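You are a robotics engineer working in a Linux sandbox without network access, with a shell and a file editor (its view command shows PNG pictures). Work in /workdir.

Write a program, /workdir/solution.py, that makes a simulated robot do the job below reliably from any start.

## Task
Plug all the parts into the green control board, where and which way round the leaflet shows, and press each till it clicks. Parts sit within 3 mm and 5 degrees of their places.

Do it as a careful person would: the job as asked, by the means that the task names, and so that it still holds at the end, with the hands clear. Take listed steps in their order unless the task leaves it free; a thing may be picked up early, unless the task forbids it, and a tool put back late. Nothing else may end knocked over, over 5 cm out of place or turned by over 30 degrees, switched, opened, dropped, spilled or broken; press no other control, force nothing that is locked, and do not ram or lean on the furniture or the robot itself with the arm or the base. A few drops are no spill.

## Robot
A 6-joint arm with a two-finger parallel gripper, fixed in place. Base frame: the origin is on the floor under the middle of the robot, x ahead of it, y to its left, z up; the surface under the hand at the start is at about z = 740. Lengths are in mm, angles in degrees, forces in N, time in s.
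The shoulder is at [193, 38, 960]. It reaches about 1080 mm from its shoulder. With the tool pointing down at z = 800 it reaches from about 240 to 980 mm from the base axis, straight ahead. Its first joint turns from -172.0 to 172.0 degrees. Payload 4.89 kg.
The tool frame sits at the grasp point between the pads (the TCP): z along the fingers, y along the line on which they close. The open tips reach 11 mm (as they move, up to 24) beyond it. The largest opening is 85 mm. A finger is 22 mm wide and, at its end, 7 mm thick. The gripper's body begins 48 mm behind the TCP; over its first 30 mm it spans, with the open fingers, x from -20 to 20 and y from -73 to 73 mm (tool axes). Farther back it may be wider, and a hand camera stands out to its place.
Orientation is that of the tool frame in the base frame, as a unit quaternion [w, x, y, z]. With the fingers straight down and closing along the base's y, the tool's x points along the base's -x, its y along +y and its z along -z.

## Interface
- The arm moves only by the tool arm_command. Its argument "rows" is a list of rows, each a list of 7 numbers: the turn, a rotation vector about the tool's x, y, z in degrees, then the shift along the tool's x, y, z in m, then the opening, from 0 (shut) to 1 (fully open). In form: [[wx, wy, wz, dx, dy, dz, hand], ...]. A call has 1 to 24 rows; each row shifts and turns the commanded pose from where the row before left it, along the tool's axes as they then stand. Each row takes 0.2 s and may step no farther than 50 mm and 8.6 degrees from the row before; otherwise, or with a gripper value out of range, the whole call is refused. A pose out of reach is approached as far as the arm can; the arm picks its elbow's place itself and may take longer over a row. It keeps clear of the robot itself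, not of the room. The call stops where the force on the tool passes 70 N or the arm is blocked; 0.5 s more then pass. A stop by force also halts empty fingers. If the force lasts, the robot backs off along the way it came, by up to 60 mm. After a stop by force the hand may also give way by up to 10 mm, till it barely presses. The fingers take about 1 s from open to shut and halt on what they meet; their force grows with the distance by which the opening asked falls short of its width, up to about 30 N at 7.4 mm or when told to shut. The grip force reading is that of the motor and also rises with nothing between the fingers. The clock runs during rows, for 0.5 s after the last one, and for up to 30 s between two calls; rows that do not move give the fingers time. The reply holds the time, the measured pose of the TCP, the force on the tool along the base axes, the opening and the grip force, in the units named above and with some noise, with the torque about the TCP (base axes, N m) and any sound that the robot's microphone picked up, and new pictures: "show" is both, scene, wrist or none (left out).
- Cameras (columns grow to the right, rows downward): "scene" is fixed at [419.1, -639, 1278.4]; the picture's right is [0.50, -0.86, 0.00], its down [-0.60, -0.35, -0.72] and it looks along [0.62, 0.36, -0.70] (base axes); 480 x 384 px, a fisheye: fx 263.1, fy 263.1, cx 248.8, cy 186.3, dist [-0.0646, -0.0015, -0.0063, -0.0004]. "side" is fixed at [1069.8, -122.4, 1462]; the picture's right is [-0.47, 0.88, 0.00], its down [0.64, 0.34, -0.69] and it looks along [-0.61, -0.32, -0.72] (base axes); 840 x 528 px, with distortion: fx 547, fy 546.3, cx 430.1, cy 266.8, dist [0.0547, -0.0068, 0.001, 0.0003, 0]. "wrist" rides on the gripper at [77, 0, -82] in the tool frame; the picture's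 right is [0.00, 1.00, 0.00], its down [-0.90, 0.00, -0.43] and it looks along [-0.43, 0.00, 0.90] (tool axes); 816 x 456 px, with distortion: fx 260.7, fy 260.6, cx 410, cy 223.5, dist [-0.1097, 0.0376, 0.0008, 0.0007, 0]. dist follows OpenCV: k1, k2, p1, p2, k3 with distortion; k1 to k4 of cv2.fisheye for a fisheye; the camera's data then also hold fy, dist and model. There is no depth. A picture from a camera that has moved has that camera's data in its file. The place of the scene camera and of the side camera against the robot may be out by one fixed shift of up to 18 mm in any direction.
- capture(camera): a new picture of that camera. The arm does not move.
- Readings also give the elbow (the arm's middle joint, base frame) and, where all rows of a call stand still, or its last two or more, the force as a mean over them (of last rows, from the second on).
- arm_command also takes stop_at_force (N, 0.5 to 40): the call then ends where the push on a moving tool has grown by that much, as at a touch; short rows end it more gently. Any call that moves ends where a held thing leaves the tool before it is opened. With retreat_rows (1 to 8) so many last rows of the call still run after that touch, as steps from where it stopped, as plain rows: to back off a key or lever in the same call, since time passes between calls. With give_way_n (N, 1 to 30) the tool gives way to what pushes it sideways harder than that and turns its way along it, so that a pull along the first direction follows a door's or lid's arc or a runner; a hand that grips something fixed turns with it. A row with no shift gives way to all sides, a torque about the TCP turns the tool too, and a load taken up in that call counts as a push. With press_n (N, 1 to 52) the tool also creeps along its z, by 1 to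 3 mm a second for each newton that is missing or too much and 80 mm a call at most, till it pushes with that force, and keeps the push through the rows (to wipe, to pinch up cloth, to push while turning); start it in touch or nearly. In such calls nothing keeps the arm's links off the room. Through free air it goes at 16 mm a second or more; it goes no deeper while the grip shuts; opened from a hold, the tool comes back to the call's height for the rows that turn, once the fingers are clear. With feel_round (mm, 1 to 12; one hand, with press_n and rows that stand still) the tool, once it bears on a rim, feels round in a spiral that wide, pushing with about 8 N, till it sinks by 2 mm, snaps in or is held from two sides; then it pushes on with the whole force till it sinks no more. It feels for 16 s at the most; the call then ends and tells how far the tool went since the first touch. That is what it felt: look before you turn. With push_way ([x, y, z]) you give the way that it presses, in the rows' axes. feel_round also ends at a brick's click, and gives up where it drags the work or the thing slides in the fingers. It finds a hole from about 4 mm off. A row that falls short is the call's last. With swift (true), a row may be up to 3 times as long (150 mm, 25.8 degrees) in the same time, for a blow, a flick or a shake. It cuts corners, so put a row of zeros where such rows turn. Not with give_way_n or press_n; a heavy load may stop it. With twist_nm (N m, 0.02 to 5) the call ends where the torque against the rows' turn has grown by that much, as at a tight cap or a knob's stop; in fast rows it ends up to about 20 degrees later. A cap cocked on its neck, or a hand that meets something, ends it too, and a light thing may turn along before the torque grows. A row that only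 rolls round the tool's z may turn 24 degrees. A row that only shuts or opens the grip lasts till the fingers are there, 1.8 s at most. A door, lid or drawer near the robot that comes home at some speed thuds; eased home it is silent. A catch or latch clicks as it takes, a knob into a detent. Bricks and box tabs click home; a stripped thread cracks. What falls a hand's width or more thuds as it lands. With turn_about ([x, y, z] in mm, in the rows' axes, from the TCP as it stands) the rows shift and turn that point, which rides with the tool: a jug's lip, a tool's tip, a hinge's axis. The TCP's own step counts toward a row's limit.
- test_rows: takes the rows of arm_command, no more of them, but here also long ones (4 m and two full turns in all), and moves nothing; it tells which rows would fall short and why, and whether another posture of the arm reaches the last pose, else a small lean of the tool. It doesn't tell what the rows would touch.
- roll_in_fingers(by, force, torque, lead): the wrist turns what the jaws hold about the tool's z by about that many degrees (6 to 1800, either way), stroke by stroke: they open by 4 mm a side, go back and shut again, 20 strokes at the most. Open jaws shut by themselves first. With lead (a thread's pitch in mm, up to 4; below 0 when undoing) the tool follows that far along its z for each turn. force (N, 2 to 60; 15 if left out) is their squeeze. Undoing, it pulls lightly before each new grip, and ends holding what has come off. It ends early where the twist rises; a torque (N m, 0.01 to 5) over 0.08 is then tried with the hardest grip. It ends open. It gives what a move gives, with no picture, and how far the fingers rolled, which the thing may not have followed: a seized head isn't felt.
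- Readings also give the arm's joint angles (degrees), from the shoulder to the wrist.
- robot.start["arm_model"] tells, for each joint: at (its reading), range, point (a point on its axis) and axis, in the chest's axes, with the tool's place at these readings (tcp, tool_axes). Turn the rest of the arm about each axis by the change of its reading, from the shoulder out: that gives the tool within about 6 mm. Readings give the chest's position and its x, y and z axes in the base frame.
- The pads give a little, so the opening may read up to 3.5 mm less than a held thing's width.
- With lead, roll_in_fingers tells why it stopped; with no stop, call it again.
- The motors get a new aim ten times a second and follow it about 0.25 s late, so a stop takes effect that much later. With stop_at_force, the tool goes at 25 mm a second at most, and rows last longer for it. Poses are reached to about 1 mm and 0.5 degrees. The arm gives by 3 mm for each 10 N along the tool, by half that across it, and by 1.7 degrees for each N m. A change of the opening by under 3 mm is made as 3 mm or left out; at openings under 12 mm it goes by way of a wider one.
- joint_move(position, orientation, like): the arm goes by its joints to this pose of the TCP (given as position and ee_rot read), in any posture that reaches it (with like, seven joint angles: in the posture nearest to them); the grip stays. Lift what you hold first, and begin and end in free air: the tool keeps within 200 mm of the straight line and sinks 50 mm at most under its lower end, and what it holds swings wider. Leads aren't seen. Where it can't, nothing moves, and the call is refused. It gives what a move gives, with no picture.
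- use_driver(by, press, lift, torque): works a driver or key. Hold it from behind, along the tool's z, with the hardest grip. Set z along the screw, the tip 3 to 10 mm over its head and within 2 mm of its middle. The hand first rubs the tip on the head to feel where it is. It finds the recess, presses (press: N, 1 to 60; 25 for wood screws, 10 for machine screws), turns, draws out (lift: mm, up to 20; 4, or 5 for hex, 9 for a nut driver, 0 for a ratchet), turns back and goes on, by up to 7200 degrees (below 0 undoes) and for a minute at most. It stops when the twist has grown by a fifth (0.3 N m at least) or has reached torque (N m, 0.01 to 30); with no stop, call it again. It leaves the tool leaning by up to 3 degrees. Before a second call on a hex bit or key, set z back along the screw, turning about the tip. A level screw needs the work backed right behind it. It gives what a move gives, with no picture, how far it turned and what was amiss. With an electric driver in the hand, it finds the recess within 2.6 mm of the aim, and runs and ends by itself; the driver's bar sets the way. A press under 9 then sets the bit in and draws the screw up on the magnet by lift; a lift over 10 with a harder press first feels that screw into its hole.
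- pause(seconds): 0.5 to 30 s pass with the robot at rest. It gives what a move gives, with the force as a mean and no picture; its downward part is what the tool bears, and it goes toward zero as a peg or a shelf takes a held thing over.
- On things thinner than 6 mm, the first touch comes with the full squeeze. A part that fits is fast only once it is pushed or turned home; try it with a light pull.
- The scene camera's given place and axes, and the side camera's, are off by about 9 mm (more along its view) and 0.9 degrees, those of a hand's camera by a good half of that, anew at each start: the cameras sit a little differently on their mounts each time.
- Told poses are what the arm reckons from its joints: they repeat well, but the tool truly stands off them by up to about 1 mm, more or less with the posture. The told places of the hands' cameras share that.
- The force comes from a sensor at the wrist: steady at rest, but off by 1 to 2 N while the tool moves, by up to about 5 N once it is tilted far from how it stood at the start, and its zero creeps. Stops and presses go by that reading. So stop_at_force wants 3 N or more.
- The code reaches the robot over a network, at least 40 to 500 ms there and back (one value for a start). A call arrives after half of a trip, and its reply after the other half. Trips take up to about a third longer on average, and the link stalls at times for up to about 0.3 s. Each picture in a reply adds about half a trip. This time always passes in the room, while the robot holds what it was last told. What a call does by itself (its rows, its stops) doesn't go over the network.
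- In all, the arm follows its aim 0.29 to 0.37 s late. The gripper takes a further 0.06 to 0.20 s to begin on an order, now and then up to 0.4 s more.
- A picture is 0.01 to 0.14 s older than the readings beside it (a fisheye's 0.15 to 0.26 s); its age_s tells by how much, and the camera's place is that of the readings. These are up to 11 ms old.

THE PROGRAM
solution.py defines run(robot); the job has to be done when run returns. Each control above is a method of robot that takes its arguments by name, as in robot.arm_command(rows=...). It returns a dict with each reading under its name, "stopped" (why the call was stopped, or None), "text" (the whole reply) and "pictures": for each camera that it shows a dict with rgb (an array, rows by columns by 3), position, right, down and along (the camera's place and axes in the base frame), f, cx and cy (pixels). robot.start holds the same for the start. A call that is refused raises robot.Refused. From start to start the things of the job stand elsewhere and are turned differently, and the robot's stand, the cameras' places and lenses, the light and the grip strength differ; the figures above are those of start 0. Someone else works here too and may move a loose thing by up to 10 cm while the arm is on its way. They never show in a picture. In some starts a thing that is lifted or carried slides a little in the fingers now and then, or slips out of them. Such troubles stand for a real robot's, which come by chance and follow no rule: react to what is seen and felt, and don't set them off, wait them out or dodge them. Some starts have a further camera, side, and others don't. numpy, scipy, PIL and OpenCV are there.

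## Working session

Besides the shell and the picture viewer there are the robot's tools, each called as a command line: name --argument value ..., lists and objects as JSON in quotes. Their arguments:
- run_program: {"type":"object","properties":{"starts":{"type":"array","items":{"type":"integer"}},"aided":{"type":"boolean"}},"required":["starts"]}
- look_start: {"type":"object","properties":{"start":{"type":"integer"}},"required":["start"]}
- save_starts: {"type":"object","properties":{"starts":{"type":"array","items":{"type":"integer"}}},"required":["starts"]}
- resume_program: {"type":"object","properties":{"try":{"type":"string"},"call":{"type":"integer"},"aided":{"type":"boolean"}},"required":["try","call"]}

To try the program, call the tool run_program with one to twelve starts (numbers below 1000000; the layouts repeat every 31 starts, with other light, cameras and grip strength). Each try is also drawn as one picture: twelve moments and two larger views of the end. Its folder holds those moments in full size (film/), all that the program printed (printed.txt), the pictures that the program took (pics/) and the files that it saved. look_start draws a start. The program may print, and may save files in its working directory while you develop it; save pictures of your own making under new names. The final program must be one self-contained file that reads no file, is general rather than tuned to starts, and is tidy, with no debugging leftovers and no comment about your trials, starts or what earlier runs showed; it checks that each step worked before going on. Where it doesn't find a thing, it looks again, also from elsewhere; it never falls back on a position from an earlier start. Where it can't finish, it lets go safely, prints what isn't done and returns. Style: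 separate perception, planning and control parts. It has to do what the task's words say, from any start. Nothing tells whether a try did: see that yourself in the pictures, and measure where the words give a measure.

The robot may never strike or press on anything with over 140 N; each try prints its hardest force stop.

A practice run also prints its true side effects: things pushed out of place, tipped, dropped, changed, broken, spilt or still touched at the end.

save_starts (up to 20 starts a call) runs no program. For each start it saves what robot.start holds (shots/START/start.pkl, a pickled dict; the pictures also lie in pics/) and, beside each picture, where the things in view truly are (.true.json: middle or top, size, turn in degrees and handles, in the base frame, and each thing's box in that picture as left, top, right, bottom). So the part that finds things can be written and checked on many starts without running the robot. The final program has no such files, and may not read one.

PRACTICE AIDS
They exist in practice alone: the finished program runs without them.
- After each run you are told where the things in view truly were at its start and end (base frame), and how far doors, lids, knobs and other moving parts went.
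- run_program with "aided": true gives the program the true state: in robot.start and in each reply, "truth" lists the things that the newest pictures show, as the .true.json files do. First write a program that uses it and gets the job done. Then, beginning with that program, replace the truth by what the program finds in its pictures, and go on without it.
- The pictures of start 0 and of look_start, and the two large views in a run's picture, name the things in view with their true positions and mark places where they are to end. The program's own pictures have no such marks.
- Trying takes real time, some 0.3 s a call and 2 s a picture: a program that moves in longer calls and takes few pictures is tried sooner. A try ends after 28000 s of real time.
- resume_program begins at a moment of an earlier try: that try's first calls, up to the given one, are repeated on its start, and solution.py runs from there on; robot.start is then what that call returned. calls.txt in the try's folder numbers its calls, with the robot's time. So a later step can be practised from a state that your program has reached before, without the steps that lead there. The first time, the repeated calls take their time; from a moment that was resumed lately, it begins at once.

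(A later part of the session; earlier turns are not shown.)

```bash
cd /workdir && sed -n 430,830p src/c_perception.py
```

```text
    contrasts = np.clip(norm(shades[0] - shades[1], axis=1) / 110, 0.25, 1) ** 2
    return Trace(points, pixels + offsets[:, None] * normals, normals, weights, contrasts)


def refine(shape, at, views, doubts, things=(), axes=np.eye(3), reaches=(5, 3, 2, 1.5)):
    """Fit a pose to the outlines in the views.

    The doubts tell how far it may turn about and move along the given axes.
    """
    pivot = pose(axes, apply(at, shape.middle))
    local = inverse(pivot) @ at
    values = np.zeros(6)
    for reach in reaches:
        traces = [(view.lens, inverse(view.pose) @ pivot,
                   trace_outline(shape, pivot @ twist(values) @ local, view, reach, things))
                  for view in views]

        def residuals(candidate):
            moved = twist(candidate) @ local
            misses = [trace.misses(lens, to_camera @ moved) * trace.weights for lens, to_camera, trace in traces]
            return np.concatenate([np.concatenate(misses) / (0.3 * reach), 3 * candidate / doubts])

        values = solve_robustly(residuals, values, 4, 1.0, exact=6)
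    return pivot @ twist(values) @ local


def outline_support(shape, at, view, things):
    """The shares of the outline and of its faint edges that the view confirms, and their points.

    The outline may be shifted a little as a whole, as the arm knows its own place only so well.
    """
    trace = trace_outline(shape, at, view, 2.5, things)
    misses = trace.misses(view.lens, inverse(view.pose) @ at)
    shifts = np.array(list(product(np.arange(-1.2, 1.3, 0.4), repeat=2)))
    hits = np.exp(-((misses + shifts @ trace.normals.T) / 1.1) ** 2) * np.minimum(2 * trace.weights, 1)
    hits = hits[(hits @ trace.contrasts).argmax()]
    faint = hits[trace.contrasts < 0.4]
    return (hits @ trace.contrasts / (trace.contrasts.sum() + 1e-6),
            (faint.sum() + 4) / (len(faint) + 10), len(misses))


class Patch:
    """The colours that a view shows round a point, as evidence for something new there."""

    def __init__(self, view, centre, half_size, cell, things):
        self.origin, self.centre, self.cell = view.origin, centre, cell
        sight = unit(centre - view.origin)
        right = unit(np.cross(view.pose[:3, 1], sight))
        self.axes = np.array([right, np.cross(sight, right)])
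        self.half = int(np.ceil(half_size / cell))
        steps = np.arange(-self.half, self.half + 1) * cell
        self.points = centre + np.stack(np.meshgrid(steps, steps), -1) @ self.axes
        colours, self.seen = view.sample(self.points)
        self.costs = colour_costs(colours)
        self.depths, known = (values.reshape(self.seen.shape) for values in
                              first_hits(things, self.origin, self.points.reshape(-1, 3)))
        self.gains = (ground_costs(self.costs, known, 2.5 / cell)[..., None] - self.costs) * self.seen[..., None]

    def draw(self, shape, at, points):
        """Depth and colour (-1 where it misses) of the shape along the rays through the points."""
        rays = unit(points.reshape(-1, 3) - self.origin) @ at[:3, :3]
        depth, solid = shape.cast(apply(inverse(at), self.origin), rays)
        return depth, np.where(np.isfinite(depth), shape.colours[solid], -1)

    def search(self, shape, poses):
        """For poses centred on the patch: the evidence at the best shift, and that shift."""
        size = int(np.ceil(shape.radius / self.cell))
        inner = slice(self.half - size, self.half + size + 1)
        drawn = np.array([self.draw(shape, at, self.points[inner, inner])[1] for at in poses])
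        scores = 0
        for colour in np.unique(shape.colours):
            windows = np.lib.stride_tricks.sliding_window_view(self.gains[..., colour], (2 * size + 1,) * 2)
            scores = scores + np.float32(drawn == colour) @ windows.reshape(len(windows) ** 2, -1).T
        rows, columns = np.divmod(scores.argmax(1), len(windows))
        return scores.max(1) * self.cell ** 2, (np.c_[columns, rows] - inner.start) * self.cell @ self.axes

    def weigh(self, shape, at):
        """The evidence for the shape at this pose, and the share of its colours that match."""
        depth, colours = self.draw(shape, at, self.points)
        shown = np.flatnonzero((colours >= 0) & self.seen.ravel() & (depth < self.depths.ravel() + 4))
        gains, costs = (values.reshape(-1, len(COLOURS))[shown, colours[shown]]
                        for values in (self.gains, self.costs))
        return gains.sum() * self.cell ** 2, (1 - costs / MISMATCH).sum() / max(len(shown), 1)


def ground_costs(costs, known, slack):
    """How unlike the bench, or the known things within slack cells, each pixel is."""
    ground = np.minimum(costs[..., GROUND[0]], costs[..., GROUND[1]] + 0.7)
    kernel = np.ones((2 * int(slack) + 1,) * 2, np.uint8)
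    for colour in np.unique(known):
        near = cv2.dilate(np.uint8(known == colour), kernel) > 0
        ground = np.where(near, np.minimum(ground, costs[..., colour]), ground)
    return ground


@dataclass
class Verdict:
    evidence: float          # for the part as against the background, in mm squared
    colour: float            # share of its area that has the right colour
    outline: float           # share of its outline that is found, by contrast
    score: float             # by which rival poses and kinds are ranked
    witnesses: int           # so many views bear it out
    convincing: bool

    @property
    def quality(self):
        return self.colour * self.outline


def judge(kind, at, views, scene, things):
    """How well the views bear out a part at a pose; those spoilt by glare or shade count less.

    In its pocket or socket a part has the colours of what is round it: there its outline counts.
    """
    shape, middle = kind.shape, apply(at, kind.shape.middle)
    evidence, colour, outline, faint, count, resolution = np.transpose([
        (*Patch(view, middle, shape.radius, 0.8, things).weigh(shape, at),
         *outline_support(shape, at, view, things), view.resolution(middle)) for view in views])
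    in_place = scene.is_pocketed(kind, at) or scene.seat_under(kind, at) is not None
    evidence += in_place * 500 * np.clip((outline - 0.3) / 0.2, 0, 1)
    quality = colour * outline
    score = np.average(np.maximum(evidence, 1) * (0.15 + quality) * (1 + faint), 0, resolution)
    witnesses = int(((evidence > 100) & (quality > 0.15)).sum())
    weights = count * resolution * (0.1 + quality) ** 1.5 + 1e-6
    evidence, colour, outline = np.average([evidence, colour, outline], 1, weights)
    return Verdict(evidence, colour, outline, score * (1 + 0.4 * dot_agreement(kind, at, views)), witnesses,
                   evidence > 180 and colour * outline > (0.3 if scene.is_over_board(middle) else 0.22))


def dot_agreement(kind, at, views):
    """From -1 to 1: whether the views show a round part's dot or hole on the right end alone."""
    radii = np.hypot(*np.mgrid[-6:6.1:0.5, -6:6.1:0.5])
    votes = []
    for view, side in product(views if kind.dotted_end else (), (1, -1)):
        end = at @ shift(z=kind.shape.high[2] * (side > 0))
        squareness = side * unit(view.origin - end[:3, 3]) @ end[:3, 2]
        colours, seen = view.flat(end, 6, 0.5)
        if squareness > 0.3 and seen.all():
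            yellowness = colours[..., 0] - colours[..., 2]
            centre, ring = yellowness[radii < 2.2], np.median(yellowness[np.abs(radii - 5.5) < 0.6])
            dotted = np.abs(centre - ring).max() > 0.45 * max(ring, centre.max(), 45)
            votes.append(squareness if dotted == (side == kind.dotted_end) else -squareness)
    return sum(votes) / (np.abs(votes).sum() + 0.2)


# ---- loose parts ----

MAP_CELL = 1.5


def compare_with_scene(view, scene, height, half_size=WORK_RADIUS):
    """For a map at this height over the bench: its points, and what the view shows at them.

    The masks tell where it shows the bare bench, something known, and something unknown.
    """
    frame = scene.bench @ shift(z=height)
    colours, seen = view.flat(frame, half_size, MAP_CELL)
    steps = (np.arange(len(seen)) - len(seen) // 2) * MAP_CELL
    points = apply(frame, np.stack([*np.meshgrid(steps, steps), np.zeros(seen.shape)], -1))
    seen &= scene.is_open(points) & (norm(points - view.origin, axis=-1) < view.lens.focal[0] / 0.5)
    known = np.full(seen.shape, GROUND[0])
    known[seen] = first_hits(scene.things(), view.origin, points[seen])[1]
    costs = colour_costs(colours)
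    telling = [i for i, name in enumerate(COLOURS) if name not in ("silver", "white", "pcb")]
    unknown = seen & (ground_costs(costs, known, 2) - costs[..., telling].min(-1) > 1.2)
    bare = seen & (known == GROUND[0]) & (costs[..., GROUND[0]] < 2)
    return points, bare, seen & (known != GROUND[0]), unknown


def find_spots(view, scene):
    """(strength, point) of the places where something lies that isn't yet accounted for."""
    def blurred(mask, sigma):
        return cv2.GaussianBlur(np.float32(mask), (0, 0), sigma / MAP_CELL)

    spots = []
    for on_board, height, half_size in ((False, 8, WORK_RADIUS), (True, BOARD_HEIGHT + 13, 140)):
        points, bare, known, unknown = compare_with_scene(view, scene, height, half_size)
        response = (blurred(unknown, 5) - 0.6 * blurred(unknown, 15)) * (blurred(bare | known, 20) > 0.22)
        peaks = (response == cv2.dilate(response, np.ones((13, 13)))) & (response > 0.25)
        spots += [spot for spot in zip(response[peaks], points[peaks]) if scene.is_over_board(spot[1]) == on_board]
    return sorted(spots, key=lambda spot: -spot[0])


def find_clutter(views, scene):
    """Points over the leads and whatever else lies on the bench, besides the known things."""
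    votes = 0.0
    for view in views:
        points, bare, known, unknown = compare_with_scene(view, scene, 2)
        unknown &= cv2.dilate(np.uint8(known), np.ones((7, 7), np.uint8)) == 0
        votes = votes + (1.0 * unknown - (bare & ~unknown)) / norm(points - view.origin, axis=-1) ** 3
    return points[votes > 0] + 3 * UP


def find_bench_points(scene):
    """A grid over the span of the board and the parts, well away from the bench's edges."""
    span = np.vstack([apply(scene.board, BOARD.corners), *[part.middle for part in scene.loose]])
    sides = ConvexHull(span[:, :2]).equations
    points = apply(scene.bench, list(product(range(-400, 401, 15), range(-400, 401, 15), [0])))
    points = points[(points[:, :2] @ sides[:, :2].T + sides[:, 2] < 10).all(1)]
    for normal, offset, overhang in scene.edges:
        points = points[points @ normal < offset - (30 if overhang > 50 else 55)]
    return points


def best_views(views, point, count):
    """The views that show the point best."""
    def worth(view):
        return view.shows(point, 22) ** 2 * view.resolution(point) * unit(view.origin - point)[2]
    return sorted((view for view in views if view.shows(point, 10) > 0.6), key=worth, reverse=True)[:count]


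def levels_under(point, scene):
    """The heights over the bench on which a part at this point may lie."""
    x, y, _ = np.abs(apply(inverse(scene.board), point))
    if x < 125 and y < 95:
        return [BOARD_HEIGHT + 3] * bool(x < 105 and y < 75) + [5.0] * bool(x > 95 or y > 65)
    if scene.holder is not None and (np.abs(apply(inverse(scene.holder), point)[:2]) < (128, 38)).all():
        return [3.0]
    return [0.0]


def guess_poses(kind, patch, floor, any_tilt):
    """(evidence, pose) for the ways in which the kind could lie on the floor in the patch."""
    shape = kind.shape
    attitudes = kind.rests
    if any_tilt:
        attitudes = [turn("x", tilt) @ turn("z", roll) for tilt in np.arange(0, 181, 22.5)
                     for roll in np.arange(0, 360 / kind.symmetry, 22.5 / max(np.sin(np.radians(tilt)), 0.01))]
    turns = np.array([turn("z", yaw) @ attitude for attitude in attitudes for yaw in range(0, 360, 15)])
    turns[:, :3, 3] = 0
    middles = spread(turns, shape.middle[None])[:, 0]
    heights = floor + middles[:, 2] - spread(turns, shape.corners)[..., 2].min(1)

    def placed(targets):
        sights = targets - patch.origin
        poses = turns.copy()
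        poses[:, :3, 3] = patch.origin + sights * ((heights - patch.origin[2]) / sights[..., 2])[:, None] - middles
        return poses

    evidence, shifts = patch.search(shape, placed(patch.centre))
    poses, guesses = placed(patch.centre + shifts), []
    for index in np.argsort(-evidence)[:150]:
        if len(guesses) < 8 and all(turn_between(kind, poses[index], other) > 35 for _, other in guesses):
            guesses.append((evidence[index], poses[index]))
    return guesses


def turn_between(kind, first, second):
    """The angle between two poses of a part, but for turns that make no difference to it."""
    traces = [np.trace(first[:3, :3].T @ (second @ twin)[:3, :3]) for twin in kind.twins]
    return np.degrees(np.arccos(np.clip((max(traces) - 1) / 2, -1, 1)))


def overlap(first, second):
    """The share of one part's edges that lie well inside the other part, whichever is more."""
    return max((b.kind.shape.distance(apply(inverse(b.pose) @ a.pose, a.kind.shape.edge_samples[0])) < -0.5).mean()
               for a, b in ((first, second), (second, first)))


def lies_flat(kind, at, scene):
    """Whether a part at this pose is on the bare bench, in one of its ways to rest."""
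    lowest = apply(at, kind.shape.corners)[:, 2].min() - scene.bench[2, 3]
    return (levels_under(apply(at, kind.shape.middle), scene) == [0.0] and abs(lowest) < 1.5
            and level_out(kind, at, 0, 4) is not at)


def settle(kind, at, views, scene, things, reaches=(5, 3, 2, 1.5)):
    """Refine the pose of a part: in the holder, flat on the bench, or anyhow on something else."""
    if scene.is_pocketed(kind, at):
        return refine(kind.shape, at, views, (5, 2, 3, 1, 1, 0.5), things, at[:3, :3], reaches)
    doubts = (20, 20, 30, 15, 15, 10)
    flat = lies_flat(kind, at, scene)
    if flat:
        at, doubts = level_out(kind, at, scene.bench[2, 3], 4), (0.4, 0.4, 30, 15, 15, 0.4)
    fitted = refine(kind.shape, at, views, doubts, things, reaches=reaches)
    if kind.symmetry > 2:
        fitted = fitted @ turn("z", -untwist(inverse(at) @ fitted)[2])
    return level_out(kind, fitted, scene.bench[2, 3], 4) if flat else fitted


def level_out(kind, at, floor, limit):
    """The nearest pose in which the part rests on the floor, if it is within limit degrees."""
    ups = np.array([(rest @ twin)[2, :3] for rest in kind.rests for twin in kind.twins])
    up = ups[(ups @ at[2, :3]).argmax()]
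    if up @ at[2, :3] < np.cos(np.radians(limit)):
        return at
    righting = pose(Rotation.align_vectors([UP], [at[:3, :3] @ up])[0].as_matrix())
    at = turned_about(apply(at, kind.shape.middle), righting) @ at
    return shift(z=floor - apply(at, kind.shape.corners)[:, 2].min()) @ at


def identify(point, views, kinds, scene, without=None, any_tilt=False):
    """The part of one of these kinds that best explains the views at a point, or None."""
    views = best_views(views, point, 3)
    if not views:
        return None
    things = scene.things(without)
    guesses = []
    for kind in kinds:
        patch = Patch(views[0], point, kind.shape.radius + 16, kind.shape.radius / 15, things)
        marked = patch.gains[..., [COLOURS.index(name) for name in kind.mark]].max(-1) > 1.2
        if marked.sum() * patch.cell ** 2 > 10:
            for level in levels_under(point, scene):
                found = guess_poses(kind, patch, scene.bench[2, 3] + level, any_tilt)
                guesses += [(evidence, kind, at) for evidence, at in found[:8 if len(kinds) == 1 else 3]]
    guesses.sort(key=lambda guess: -guess[0])
    guesses = [(kind, at) for evidence, kind, at in guesses[:8] if evidence > max(100.0, 0.6 * guesses[0][0])]
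    guesses += [(kind, at) for kind in kinds for at in scene.sockets(kind) + scene.pockets(kind)
                if norm(apply(at, kind.shape.middle) - point) < kind.shape.radius + 8]
    return likeliest(fit_part(kind, at, views, scene, things) for kind, at in guesses)


def likeliest(parts):
    return max(filter(None, parts), key=lambda part: part.verdict.score, default=None)


def fit_part(kind, at, views, scene, things):
    at = settle(kind, at, views, scene, things)
    return Part(kind, at, views, judge(kind, at, views, scene, things))


def polish(part, scene, things):
    """Fit again from poses turned a little, or end for end, as long as that gives a better fit."""
    for _ in range(4):
        axes = "z" if lies_flat(part.kind, part.pose, scene) else "xyz"
        poses = [turned_about(part.middle, turn(axis, angle)) @ part.pose
                 for axis in axes for angle in (-12, -6, 6, 12)]
        if part.kind.dotted_end:
            poses.append(part.pose @ turned_about(part.kind.shape.middle, turn("y", 180)))
        best = likeliest(fit_part(part.kind, at, part.views, scene, things) for at in poses)
        if best.verdict.score < 1.03 * part.verdict.score:
            break
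        part = best
    return part


# ---- a part in the hand ----

def edge_field(view):
    """The edges in a view, as complex numbers: doubled direction, and clearness up to 1."""
    image = cv2.GaussianBlur(np.sqrt(view.rgb), (0, 0), 0.6)
    slopes = cv2.Sobel(image, cv2.CV_32F, 1, 0) + 1j * cv2.Sobel(image, cv2.CV_32F, 0, 1)
    return (slopes ** 2).sum(-1) / ((np.abs(slopes) ** 2).sum(-1) + 16) * view.free


class Imprint:
    """The edges that a part showed when it had just been grasped, to tell later how it has slid."""

    def __init__(self, shape, in_tool, view):
        at = view.tool @ in_tool
        corners = view.pixels(apply(at, shape.corners))
        low = np.maximum(np.int32(corners.min(0)) - 3, 0)
        high = np.minimum(np.int32(corners.max(0)) + 4, view.lens.size)
        pixels = np.stack(np.meshgrid(*map(np.arange, low, high)), -1)
        rays = view.lens.rays(pixels) @ view.pose[:3, :3].T
        depths = first_hits([(shape, at)], view.origin, view.origin + rays.reshape(-1, 3))[0]
        depths = cv2.erode(depths.reshape(rays.shape[:2]).clip(0, 1e3), np.ones((4, 4)))
        edges = edge_field(view)[pixels[..., 1], pixels[..., 0]]
        chosen = (depths < 999) & (np.abs(edges) > 0.25) & (pixels[..., 0] % 2 == 0)
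        self.points = apply(inverse(view.tool), view.origin + rays[chosen] * depths[chosen, None])
        self.edges, self.in_tool = edges[chosen], in_tool
        self.middle, self.up = apply(in_tool, shape.middle), view.tool[2, :3]

    def locate(self, view):
        """The part's pose in the tool's frame now, and how well the view agrees with that.

        Between the pads it can turn about the tool's y, and slide across or along the line of
        sight. Where the view leaves a doubt, the slide is taken to be downward.
        """
        along = unit((self.middle - CAMERA[:3, 3]) * (1, 0, 1))
        across = np.cross((0, 1, 0), along)
        up = unit((self.up + view.tool[2, :3]) * (1, 0, 1))
        best = np.zeros(3)
        for steps, counts in (((10, 0.5, 3), (3, 30, 4)), ((2, 0.15, 0.7), (4, 8, 4))):
            ranges = [np.arange(-count, count + 1) * step for step, count in zip(steps, counts)]
            trials = best + np.array(list(product(*ranges)))
            slides = shift(*self.middle) @ turn("y", trials[:, 0]) @ shift(*-self.middle)
            moves = trials[:, 1:] @ [across, along]
            slides[:, :3, 3] += moves
            scores = self.agreement(view, slides)
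            oddness = 0.012 * np.hypot(0.4 * moves @ up, norm(np.cross(moves, up), axis=1))
            chosen = (scores - oddness - 0.012 * np.abs(trials[:, 0])).argmax()
            best = trials[chosen]
        return slides[chosen] @ self.in_tool, scores[chosen]

    def agreement(self, view, slides):
        """For each slide, how well the view shows the edges again; 1 if just as they were."""
        field = edge_field(view)
        field = np.float32(np.dstack([field.real, field.imag]))
        scores = []
        for first in range(0, len(slides), 500):
            to_camera = inverse(view.pose) @ view.tool @ slides[first:first + 500]
            pixels = np.float32(view.lens.project(spread(to_camera, self.points)))
            found = cv2.remap(field, pixels[..., 0], pixels[..., 1], cv2.INTER_LINEAR)
            scores.append(found[..., 0] @ self.edges.real + found[..., 1] @ self.edges.imag)
        return np.concatenate(scores) / (np.abs(self.edges) ** 2).sum()
```

```bash
cd /workdir && cat src/d_planning.py
```

```text
# ======================================================================================
# Planning: what the arm can reach, how to grasp and regrasp, and which way to go
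# ======================================================================================

HOVER = 36.0             # the hand comes and goes straight over this height
MAX_LEAN = 67.0          # of the tool from the vertical
TIP_ROOM = 0.5           # the least room under the fingertips; more at a socket
NUDGE = 28.0             # a part that can't be grasped is pushed this far
REGRASP_COST = 5.0
SLACK = {"source": 3.0, "bench": 3.0, "pocket": 3.0, "socket": 2.0}  # of each open finger


class Kinematics:
    """The six-joint arm with its elbow up, measured from the robot's own model of it."""

    def __init__(self, start):
        model = start["arm_model"]
        points = np.array(model["point"]) + start["chest position"]
        axes = np.array(model["axis"])
        self.base = points[0]
        self.upper = norm(np.cross(points[3] - points[1], axes[1]))
        self.fore = norm(np.cross(points[4] - points[3], axes[1]))
        self.aside = (points[5] - points[0]) @ axes[1]
        self.wrist = norm(np.cross(points[6] - points[5], axes[6]))
        self.tool = (np.add(model["tcp"], start["chest position"]) - points[5]) @ axes[6]
        self.limits = np.delete(model["range"], 2, 0) + (6, -6)
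        self.limits[2, 0], self.limits[4] = 12, (24, 156)  # clear of the singular postures

    def solve(self, tools, leeway=0.0):
        """Joint angles (NaN out of reach) and the centres of balls that cover wrist and forearm."""
        x, z = tools[:, :3, 0], tools[:, :3, 2]
        centre = tools[:, :3, 3] - self.tool * z - self.base
        swing = np.arctan2(centre[:, 1], centre[:, 0]) - np.arcsin(
            np.minimum(self.aside / norm(centre[:, :2], axis=1), 1))
        ahead = np.c_[np.cos(swing), np.sin(swing), 0 * swing]
        left = np.cross(UP, ahead)
        link = unit(np.cross(z, left))
        pitch = np.arctan2(-link[:, 2], (link * ahead).sum(1))
        end = centre - self.wrist * link - self.aside * left
        reach, height = (end * ahead).sum(1), end[:, 2]
        bend = np.arccos(np.clip((reach ** 2 + height ** 2 - self.upper ** 2 - self.fore ** 2)
                                 / (2 * self.upper * self.fore), -1, 1))
        lift = np.arctan2(reach, height) - np.arctan2(self.fore * np.sin(bend),
                                                      self.upper + self.fore * np.cos(bend))
        joints = np.degrees(np.c_[swing, lift, bend, lift + bend - pitch,
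                                  np.arccos(np.clip((z * left).sum(1), -1, 1)),
                                  np.arctan2((x * np.cross(link, z)).sum(1), -(x * link).sum(1))])
        beyond = (joints < self.limits[:, 0] - leeway) | (joints > self.limits[:, 1] + leeway)
        inward = np.minimum(reach + 80, norm(tools[:, :2, 3] - self.base[:2], axis=1)) < 280 - 5 * leeway
        joints[beyond.any(1) | inward] = np.nan
        elbow = self.upper * (np.sin(lift)[:, None] * ahead + np.cos(lift)[:, None] * UP)
        balls = [centre + 55 * z, centre, centre - 25 * z, centre - 50 * link,
                 centre - (self.wrist + 20) * link, end + 70 * left, end - 15 * left,
                 0.8 * end + 0.2 * elbow, 0.6 * end + 0.4 * elbow]
        return joints, np.stack(balls, 1) + self.base

    @staticmethod
    def strain(joints):
        """A cost: high where the arm is nearly straight, or close to a joint's end or to itself."""
        swing, _, bend, first, second, roll = joints.T
        excess = [-swing - 98, first - 228, second + 12 * np.abs(np.sin(np.radians(roll))) - 152]
        return (14 / bend) ** 2 + (roll / 175) ** 12 + (np.maximum(excess, 0) ** 2).sum(0) / 5

    def forward(self, joints):
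        swing, lift, bend, first, second, roll = joints.T
        return (shift(*self.base) @ turn("z", swing) @ turn("y", lift) @ shift(z=self.upper)
                @ turn("y", bend) @ shift(0, self.aside, self.fore) @ turn("y", -first)
                @ shift(self.wrist) @ turn("x", 90 - second) @ turn("y", 180) @ turn("z", roll)
                @ shift(z=self.tool))


class Relief:
    """The height of the obstacles over each spot of the bench."""

    def __init__(self, frame, cell, reach, solids=(), points=np.zeros((0, 3))):
        self.to_grid = np.diag([1 / cell, 1 / cell, 1, 1]) @ shift(reach, reach) @ inverse(frame)
        self.cell = cell
        heights = np.zeros((int(2 * reach / cell),) * 2, np.float32)
        x, y, z = np.clip(apply(self.to_grid, points), 0, len(heights) - 1).T
        heights[np.int32(y + 0.5), np.int32(x + 0.5)] = z
        for corners in sorted((apply(self.to_grid, solid.corners) for solid in solids),
                              key=lambda corners: corners[:, 2].max()):
            outline = cv2.convexHull(np.int32(corners[:, :2] * 16))
            cv2.fillConvexPoly(heights, outline, float(corners[:, 2].max()), shift=4)
        self.grown = {0: heights}

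    def clearances(self, tools, points, margin):
        """For each tool pose, the heights of its points over all that is within margin of them."""
        if margin not in self.grown:
            size = 2 * int(round(margin / self.cell)) + 1
            self.grown[margin] = cv2.dilate(
                self.grown[0], cv2.getStructuringElement(cv2.MORPH_ELLIPSE, (size, size)))
        heights = self.grown[margin]
        placed = spread(np.float32(self.to_grid @ tools), np.float32(points))
        cells = np.clip(placed[..., :2] + 0.5, 0, len(heights) - 1).astype(np.int32)
        return placed[..., 2] - heights[cells[..., 1], cells[..., 0]]

    def clearance(self, tools, points, margin):
        return self.clearances(tools, points, margin).min(1)

    def arm_is_clear(self, balls):
        return self.clearance(np.eye(4)[None], balls, 52) > 54


@cache
def finger_points(opening, slack):
    """Points on both fingers' lower ends, at this opening and with slack more on each side."""
    points = [Shape(finger(width)[:2], spacing=3.5).edge_samples[0]
              for width in (opening, min(opening + 2 * slack, FULL_OPENING))]
    points = np.vstack([points[0][points[0][:, 1] < opening / 2 + 1], finger(opening)[0].corners,
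                        points[1][points[1][:, 1] > opening / 2 + slack + 1]])
    return np.vstack([points, points * (1, -1, 1)])


@cache
def body_points(opening):
    """Points on the rest of the hand."""
    links = finger(opening)[2:]
    solids = [*links, *[link.moved(turn("z", 180)) for link in links], *PALM, CAMERA_BODY]
    body = Shape(solids, spacing=13)
    return np.vstack([body.corners, body.edge_samples[0]])


def open_width(width, role):
    """How far the fingers open round a part. To less than 14 mm they don't go directly."""
    return max(width + 2 * SLACK[role], 14.0)


def hover_over(tool, height=HOVER):
    """The tool drawn back upward, in the plane of its pads."""
    closing = tool[:3, 1]
    return shift(*height * unit(UP - closing[2] * closing)) @ tool


# ---- grasps ----

@dataclass
class Grasps:
    """Ways to hold one kind of part."""

    tools: np.ndarray        # tool poses in the part's frame
    widths: np.ndarray
    costs: np.ndarray        # high for small patches of contact, far from the part's middle
    press_costs: np.ndarray  # high where pressing the part home would turn it in the fingers

    def __getitem__(self, chosen):
        return Grasps(*[values[chosen] for values in vars(self).values()])


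class Faces:
    """What two pads that close along one of a part's axes can touch of it."""

    STEP = 0.7

    def __init__(self, kind, axis):
        self.kind, self.closing = kind, np.eye(3)[axis]
        shape = kind.shape
        ranges = [np.arange(low + 0.3, high, self.STEP) for low, high in zip(shape.low, shape.high)]
        ranges[axis] = [0.0]
        points = np.array(list(product(*ranges)))
        depths = []
        for side in (1, -1):
            source = shape.middle + 4000 * side * self.closing
            depths.append(source @ self.closing * side - shape.cast(source, unit(points - source))[0])
        solid = np.isfinite(depths).all(0)
        self.points, self.depths = points[solid], np.array(depths)[:, solid]

    def hold(self, tip, approach):
        """Width, middle along the closing axis, cost and press cost of pads that end at tip."""
        offsets = self.points - tip
        covered = ((np.abs(offsets @ np.cross(self.closing, approach)) < PAD_WIDTH / 2 - 0.7)
                   & (offsets @ approach < -0.7) & (offsets @ approach > -PAD_LENGTH))
        if not covered.any():
            return None
        depths = self.depths[:, covered]
        outer = depths.max(1)
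        patches = [self.points[covered][touching] for touching in depths > outer[:, None] - 0.45]
        low = np.max([patch.min(0) for patch in patches], 0) - 1.6
        high = np.min([patch.max(0) for patch in patches], 0) + 1.6
        patch = min((patch[((patch > low) & (patch < high)).all(1)] for patch in patches), key=len)
        if len(patch) * self.STEP ** 2 < 8 or (outer < self.depths.max(1) - 1.0).any():
            return None
        centre, size = patch.mean(0), np.sqrt(patch.var(0).sum())
        lever = np.cross(centre - self.kind.mass_centre, self.closing)
        bite = ((tip - patch) @ approach).max()
        cost = (3.2 / size) ** 2 + (norm(lever) / 9) ** 2 + (3.2 / bite) ** 4
        overhang = np.cross(centre, self.closing)[2]
        return outer.sum(), (outer[0] - outer[1]) / 2, cost, (overhang / size) ** 2 + 0.5 * cost


def tip_places(kind, approach, across):
    """Where the pads may end: on a grid round the part's middle, or just over what it rests on."""
    centre = kind.mass_centre
    tips = [centre + depth * approach + aside * across
            for aside, depth in product((-9, -4.5, 0, 4.5, 9), np.arange(-6.4, 10, 1.3))]
    for rest, _ in kind.steady_rests:
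        up = rest[2, :3]
        along = np.cross(up, np.cross(approach, across))
        if norm(along) > 0.999 and angle_between(approach, -up) < MAX_LEAN:
            height = TIP_ROOM + 0.1 + PAD_WIDTH / 2 * abs(across @ up) - apply(rest, centre)[2]
            tips += [centre + height * up + step * along for step in np.arange(-18, 18.1, 0.9)]
    return tips


@cache
def grasps_of(kind):
    found = []
    for axis in (0, 2) if kind.symmetry > 2 else (0, 1, 2):
        faces = Faces(kind, axis)
        closing = faces.closing
        for pitch in np.arange(0, 360, 5.0):
            approach = Rotation.from_rotvec(np.radians(pitch) * closing).apply(np.roll(closing, 1))
            across = np.cross(closing, approach)
            for tip in tip_places(kind, approach, across):
                tip = tip - (tip @ closing) * closing
                held = faces.hold(tip, approach)
                if held is None or held[2] > 5:
                    continue
                width, offset, cost, press_cost = held
                cost += ((tip - kind.mass_centre) @ across / 12) ** 2
                tool = pose(np.c_[across, closing, approach],
                            tip + offset * closing - fingertip(width) * approach)
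                found += [(side, width, cost, press_cost) for side in (tool, tool @ turn("z", 180))]
    return Grasps(*map(np.array, zip(*found)))


@dataclass(eq=False)
class Station:
    """A pose at which a part lies, or at which it may be put."""

    pose: np.ndarray
    role: str                # "source", "bench", "pocket" or "socket"
    cost: float = 0.0
    seat: tuple = None       # of a socket


class Planner:
    """Plans the handling of one part, in one state of the scene."""

    def __init__(self, kinematics, scene, kind, without=None):
        self.kinematics, self.scene, self.kind = kinematics, scene, kind
        solids = scene.obstacles(without)
        self.fine = Relief(scene.bench, 0.5, WORK_RADIUS + 40, solids)
        self.coarse = Relief(scene.bench, 4.0, 900, solids)
        self.clutter = Relief(scene.bench, 1.0, WORK_RADIUS + 40, points=scene.clutter)

    def costs(self, tools, widths, role, thorough=True):
        """What it costs to stand at each of these tool poses; inf where the arm can't."""
        costs = np.full(len(tools), np.inf)
        lean = angle_between(tools[:, :3, 2], -UP)
        tips = (tools[:, 2, 3] + fingertip(widths) * tools[:, 2, 2]
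                - np.abs(tools[:, 2, 0]) * PAD_WIDTH / 2 - self.scene.bench[2, 3])
        index = np.flatnonzero((lean < MAX_LEAN) & (tips > TIP_ROOM))
        joints, balls = self.kinematics.solve(tools[index])
        above, _ = self.kinematics.solve(shift(z=HOVER + 10) @ tools[index])
        fits = np.isfinite(joints + above).all(1) & self.coarse.arm_is_clear(balls)
        fits &= self.coarse.clearance(tools[index], CAMERA_BODY.corners, 4) > 6
        index, joints = index[fits], joints[fits]
        camera_low = np.maximum(-tools[index, 2, 0], 0)
        costs[index] = (lean[index] / 50) ** 2 + 3 * camera_low ** 4 + Kinematics.strain(joints)
        openings = np.ceil(widths[index] * 2) / 2
        for opening in np.unique(openings) if thorough else ():
            chosen = index[openings == opening]
            slack = (open_width(opening, role) - opening) / 2 if role else 0.0
            fingers = finger_points(opening, slack)
            body = self.coarse.clearance(tools[chosen], body_points(opening + 2 * slack), 8)
            tight = self.fine.clearance(tools[chosen], fingers, 0.5)
            roomy = self.fine.clearance(tools[chosen], fingers, 3)
            tangled = self.clutter.clearances(tools[chosen], fingers, 2) < 0
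            room = TIP_ROOM + (0.6 if role == "socket" else -0.15)
            costs[chosen] += np.where((body > 5) & (tight > room), 0, np.inf)
            costs[chosen] += (1.5 * (roomy < room) + 0.7 / np.maximum(tight, 1) + 4 / np.maximum(body, 5)
                              + np.sqrt(tangled.sum(1)) * 2)
        return costs

    def options(self, station, grasps, thorough=True):
        """For each grasp, its least cost at the station and the part's pose for that."""
        poses = np.array([station.pose @ twin for twin in self.kind.twins])
        costs = np.array([self.costs(at @ grasps.tools, grasps.widths, station.role, thorough)
                          for at in poses])
        if station.role == "socket":
            costs += grasps.press_costs
        return costs.min(0), poses[costs.argmin(0)]

    def first_leg(self, first_grasps, first_costs, goals):
        """The cheapest way to begin toward a goal, with regrasps on the way where it takes them.

        Returns the index of the first grasp and the station to go to, or None.
        """
        arrive = np.array([self.options(goal, first_grasps)[0] + goal.cost for goal in goals])
        total = first_costs + arrive
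        if total.min() < first_costs.min() + REGRASP_COST + 3:
            chosen, grasp = np.unravel_index(total.argmin(), total.shape)
            return grasp, goals[chosen]
        grasps, stations = grasps_of(self.kind), goals + self.stops()
        is_goal = np.arange(len(stations)) < len(goals)
        extra = np.array([station.cost for station in stations])
        arrive, onward = (np.array([self.options(s, held, s in goals)[0] for s in stations])
                          for held in (first_grasps, grasps))
        checked = is_goal.copy()
        while True:
            remaining, following = np.where(is_goal, extra, np.inf), np.full(len(stations), -1)
            for _ in range(3):
                holding = onward + remaining[:, None]
                leaving = onward + grasps.costs + holding.min(0)
                better = ~is_goal & (leaving.min(1) + REGRASP_COST + extra < remaining)
                following[better] = holding.argmin(0)[leaving.argmin(1)][better]
                remaining[better] = (leaving.min(1) + REGRASP_COST + extra)[better]
            total = first_costs + arrive + remaining[:, None]
            chosen, grasp = np.unravel_index(total.argmin(), total.shape)
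            if not np.isfinite(total[chosen, grasp]):
                return None
            chain = [chosen]
            while following[chain[-1]] >= 0:
                chain.append(following[chain[-1]])
            if checked[chain].all():
                return grasp, stations[chosen]
            for index in np.array(chain)[~checked[chain]]:
                arrive[index] = self.options(stations[index], first_grasps)[0]
                onward[index] = self.options(stations[index], grasps)[0]
                checked[index] = True

    def plan_pick(self, part, goals):
        """A grasp (one of Grasps), the tool's pose for it and where to take the part; or None."""
        grasps = grasps_of(self.kind)
        costs, poses = self.options(Station(part.pose, "source"), grasps)
        for tried in self.scene.tried:
            steps = inverse(tried) @ poses @ grasps.tools
            alike = np.maximum(np.abs(steps[:, 1, 1]) + steps[:, 2, 2] - 1, 0) ** 8
            costs += 1.5 * alike * (norm(steps[:, :3, 3], axis=1) < 25)
        usable = np.flatnonzero(np.isfinite(costs))
        if not goals or not len(usable):
            return None
        leg = self.first_leg(grasps[usable], (costs + grasps.costs)[usable], goals)
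        if leg is None:
            return None
        best = usable[leg[0]]
        return grasps[[best]], poses[best] @ grasps.tools[best], self.plan_put(grasps[[best]], [leg[1]])

    def plan_put(self, grasp, stations):
        """The best of the stations for a part that is held so, turned to suit the hand; or None."""
        best, least = None, np.inf
        for station in stations:
            (cost,), (at,) = self.options(station, grasp)
            if cost + station.cost < least:
                best, least = replace(station, pose=at), cost + station.cost
        return best

    def plan_put_away(self, grasp):
        """A place on the bench for a part that is held so; if need be, one where it tips over."""
        spots, in_tool = self.free_spots(), inverse(grasp.tools[0])
        lowest = max(apply(in_tool, self.kind.shape.corners)[:, 2].max(), fingertip(grasp.widths[0]) + 1)
        upright = [Station(spot @ turn("z", yaw) @ turn("y", 180) @ shift(z=-lowest) @ in_tool, "bench", 20)
                   for spot, yaw in product(spots, range(0, 360, 45))]
        return self.plan_put(grasp, self.rests_at(spots) + upright)

    def plan_press(self, at):
        """The pose in which the shut fingertips stand just over the part's top, or None."""
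        leans = [turn(axis, degrees) for axis in "xy" for degrees in range(-40, 41, 10)]
        tools = np.array([at @ turn("z", yaw) @ turn("y", 180) @ lean
                          for yaw in range(0, 360, 90) for lean in leans])
        pad = finger(0.0)[0].corners
        tips = spread(tools, np.vstack([pad, pad * (1, -1, 1)]))
        lowest = tips[..., 2:] < tips[..., 2:].min(1, keepdims=True) + 1
        top = apply(at, (self.kind.shape.high[2] + 2) * UP)
        tools[:, :3, 3] += top - (tips * lowest).sum(1) / lowest.sum(1)
        costs = self.costs(shift(z=-10) @ tools, np.zeros(len(tools)), None)
        return tools[costs.argmin()] if np.isfinite(costs.min()) else None

    def plan_nudge(self, part):
        """The poses between which the shut fingertips push the part toward more room, or None."""
        def astray(point):
            return norm((self.scene.bench_points - point)[:, :2], axis=1).min()

        outline = apply(part.pose, self.kind.shape.edge_samples[0])
        sunk = min(self.fine.clearance(np.eye(4)[None], outline, 0)[0], 0)
        dragging = any(map(self.scene.is_over_board, outline))  # the board may be pushed along with it
        best, least = None, np.inf
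        for bearing, lean in product(range(0, 360, 15), (0, 20, -20, 40, -40)):
            frame = shift(*part.middle[:2]) @ turn("z", bearing)
            way = frame[:3, 0]
            path = np.array([shift(*way * NUDGE * share) for share in (0.25, 0.5, 0.75, 1.0, 1.3)])
            if (self.fine.clearance(path, outline, 0).min() < sunk - 1.5
                    or astray(part.middle + NUDGE * way) > max(astray(part.middle), 12)
                    or dragging and norm(self.scene.board[:3, 3] + NUDGE * way - self.scene.home) > NUDGE + 5):
                continue
            crowding = sum((self.coarse.clearances(path[3:4], outline * (1, 1, 0) + self.scene.bench[2, 3] * UP, margin)
                            < -0.5).mean() for margin in (4, 12, 24))
            ahead = apply(inverse(frame), outline)
            ahead = ahead[np.abs(ahead[:, 1]) < 8]
            for yaw in (0, 90, 180, 270):
                hand = turn("y", lean) @ turn("z", yaw) @ turn("y", 180) @ shift(z=-fingertip(0))
                front = apply(hand, finger_points(0.0, 0.0))
                front = front[front[:, 2] < 15, 0].max()
                tools = np.array([frame @ shift(ahead[:, 0].min() - front + step) @ hand
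                                  for step in np.linspace(-4, NUDGE, 9)])
                tools[:, 2, 3] += 1.5 - self.fine.clearance(tools, finger_points(0.0, 0.0), 1.5).min()
                bite = ahead[:, 2].max() - lowest_tip(tools[0], 0)
                if bite > 2.5:
                    cost = self.costs(tools[::4], np.zeros(3), None).max() + 5 * crowding + 12 / bite
                    if cost < least:
                        best, least = tools[[0, -1]], cost
        return best

    def sockets(self):
        return [Station(self.scene.board @ shift(*seat), "socket", 3.0 * rank, seat)
                for rank, seat in enumerate(self.scene.free_seats(self.kind))]

    def free_spots(self, count=3, avoid=None):
        """Frames on the bench with room all round, well within the arm's reach."""
        points = self.scene.bench_points
        frames = np.array([shift(*point) for point in points])
        room = sum((relief.clearance(frames, np.zeros((1, 3)), margin) > -0.5) * 1.0
                   for relief, margin in ((self.coarse, 48), (self.coarse, 64), (self.coarse, 88),
                                          (self.clutter, 25), (self.clutter, 35)))
        worth = room - (norm(points[:, :2] - self.kinematics.base[:2], axis=1) / 200 - 3.2) ** 2
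        worth[self.coarse.clearance(frames, np.zeros((1, 3)), 32) < -0.5] = -np.inf
        if avoid is not None:
            worth[norm(points - avoid, axis=1) < 130] = -np.inf
        spots = []
        while len(spots) < count and np.isfinite(worth.max()):
            spots.append(frames[worth.argmax()])
            worth[norm(points - points[worth.argmax()], axis=1) < 110] = -np.inf
        return spots

    def rests_at(self, spots):
        """The steady ways to set the part down at these spots."""
        return [Station(spot @ turn("z", yaw) @ rest, "bench", 25 / tipping + 0.3 * rank)
                for (rank, spot), (rest, tipping) in product(enumerate(spots), self.kind.steady_rests)
                for yaw in range(0, 360 // self.kind.symmetry if abs(rest[2, 2]) > 0.99 else 360, 30)]

    def stops(self):
        """Where the part can be put down for a new grasp: on the bench, or in the holder."""
        foot = self.kind.shape.corners * (1, 1, 0)
        return self.rests_at(self.free_spots(2)) + [
            Station(at, "pocket", 2.0) for at in self.scene.pockets(self.kind)
            if self.fine.clearance(at[None], foot, 3)[0] > -12]


# ---- viewpoints and routes ----

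class Navigator:
    """Finds poses and ways in free air, for the hand at one opening with what it carries."""

    def __init__(self, kinematics, scene, opening, load=np.zeros((0, 3))):
        self.kinematics = kinematics
        unknown = LEAFLET_TOP + 10 if scene.leaflet is None else 24
        blanket = box(3000, 3000, 0, unknown, "table").moved(scene.bench)
        self.relief = Relief(scene.bench, 4.0, 900, scene.obstacles() + [blanket])
        opening = float(np.ceil(opening))
        self.points = np.vstack([finger_points(opening, 0.0)[::3], body_points(opening), load])

    def survey(self, tools, leeway=0.0):
        """For each tool pose: the joint angles, and the hand's clearance; -inf where the arm can't."""
        joints, balls = self.kinematics.solve(tools, leeway)
        possible = np.isfinite(joints).all(1) & self.relief.arm_is_clear(balls)
        clearance = np.full(len(tools), -np.inf)
        clearance[possible] = self.relief.clearance(tools[possible], self.points, 8)
        return joints, clearance

    def viewpoint(self, target, distance, current, earlier=(), axis=(0, 0, 0)):
        """A tool pose nearby from which the camera sees the target, and not as the earlier views.

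        Given a level axis, it rather looks from one of its ends.
        """
        tilt, azimuth, roll = np.array([(0, 0, roll) for roll in range(0, 360, 15)] + list(
            product((12, 24, 36, 48, 60), range(0, 360, 30), range(0, 360, 20)))).T
        aims = shift(*target) @ turn("z", azimuth) @ turn("y", tilt) @ turn("z", roll - azimuth)
        scales = (1.0, 1.2, 1.5, 2.0)
        cameras = np.vstack([aims @ shift(z=distance * scale) @ turn("x", 180 - 15) for scale in scales])
        tools = cameras @ inverse(CAMERA)
        joints, clearance = self.survey(tools)
        here = self.kinematics.solve(current[None], 10)[0]
        costs = (np.tile((tilt / 30) ** 2, len(scales)) + np.repeat(scales, len(tilt)) * 6
                 + np.nan_to_num(np.abs(joints - here).max(1)) / 120 + 2 * Kinematics.strain(joints))
        costs -= 8 * np.abs(unit(cameras[:, :3, 3] - target) @ axis)
        for view in earlier:
            sights = angle_between(cameras[:, :3, 3] - target, view.origin - target)
            sides = angle_between(cameras[:, :3, 0], view.pose[:3, 0])
            costs += 3 * np.exp(-(sights / 30) ** 2) + 1.5 * np.exp(-(sides / 50) ** 2)
        costs[clearance < 15] = np.inf
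        return tools[costs.argmin()] if np.isfinite(costs.min()) else None

    def risen(self, tool):
        """The tool raised straight up until it is free to go sideways, or as far as it gets."""
        tools = np.array([shift(z=height) @ tool for height in range(0, 330, 5)])
        joints, clearance = self.survey(tools, 4)
        reachable = np.logical_and.accumulate(np.isfinite(joints).all(1))
        return tools[np.where(reachable, np.minimum(clearance, 6), -np.inf).argmax()]

    def route(self, start, goal):
        """Closely spaced tool poses from over the start to over the goal, or None."""
        ends = np.array([self.risen(start), self.risen(goal)])
        joints, clearance = self.survey(ends, 5)
        if not np.isfinite(joints).all():
            return None
        shares = np.linspace(0, 1, 121)[:, None]
        bump = np.sin(np.pi * shares) ** 0.7
        wanted = min(5, clearance.min() - 1) + min(12, gap(*ends)[0] / 15) * bump[:, 0] ** 2
        postures = joints[0] + shares * (joints[1] - joints[0])
        for lift, straight in product((0, 15, 35, 70, 120, 200, 300), (True, False)):
            if straight:
                tools = self.kinematics.forward(postures)
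                tools[:, :3, 3] = (1 - shares) * ends[0, :3, 3] + shares * ends[1, :3, 3] + lift * bump * UP
            else:
                tools = self.kinematics.forward(postures - lift / 12 * bump * (0, 1, 0, 1, 0, 0))
            angles, clearance = self.survey(tools, 5)
            if (clearance > wanted).all() and np.abs(np.diff(angles, axis=0)).max() < 8:
                return tools
        return None
```

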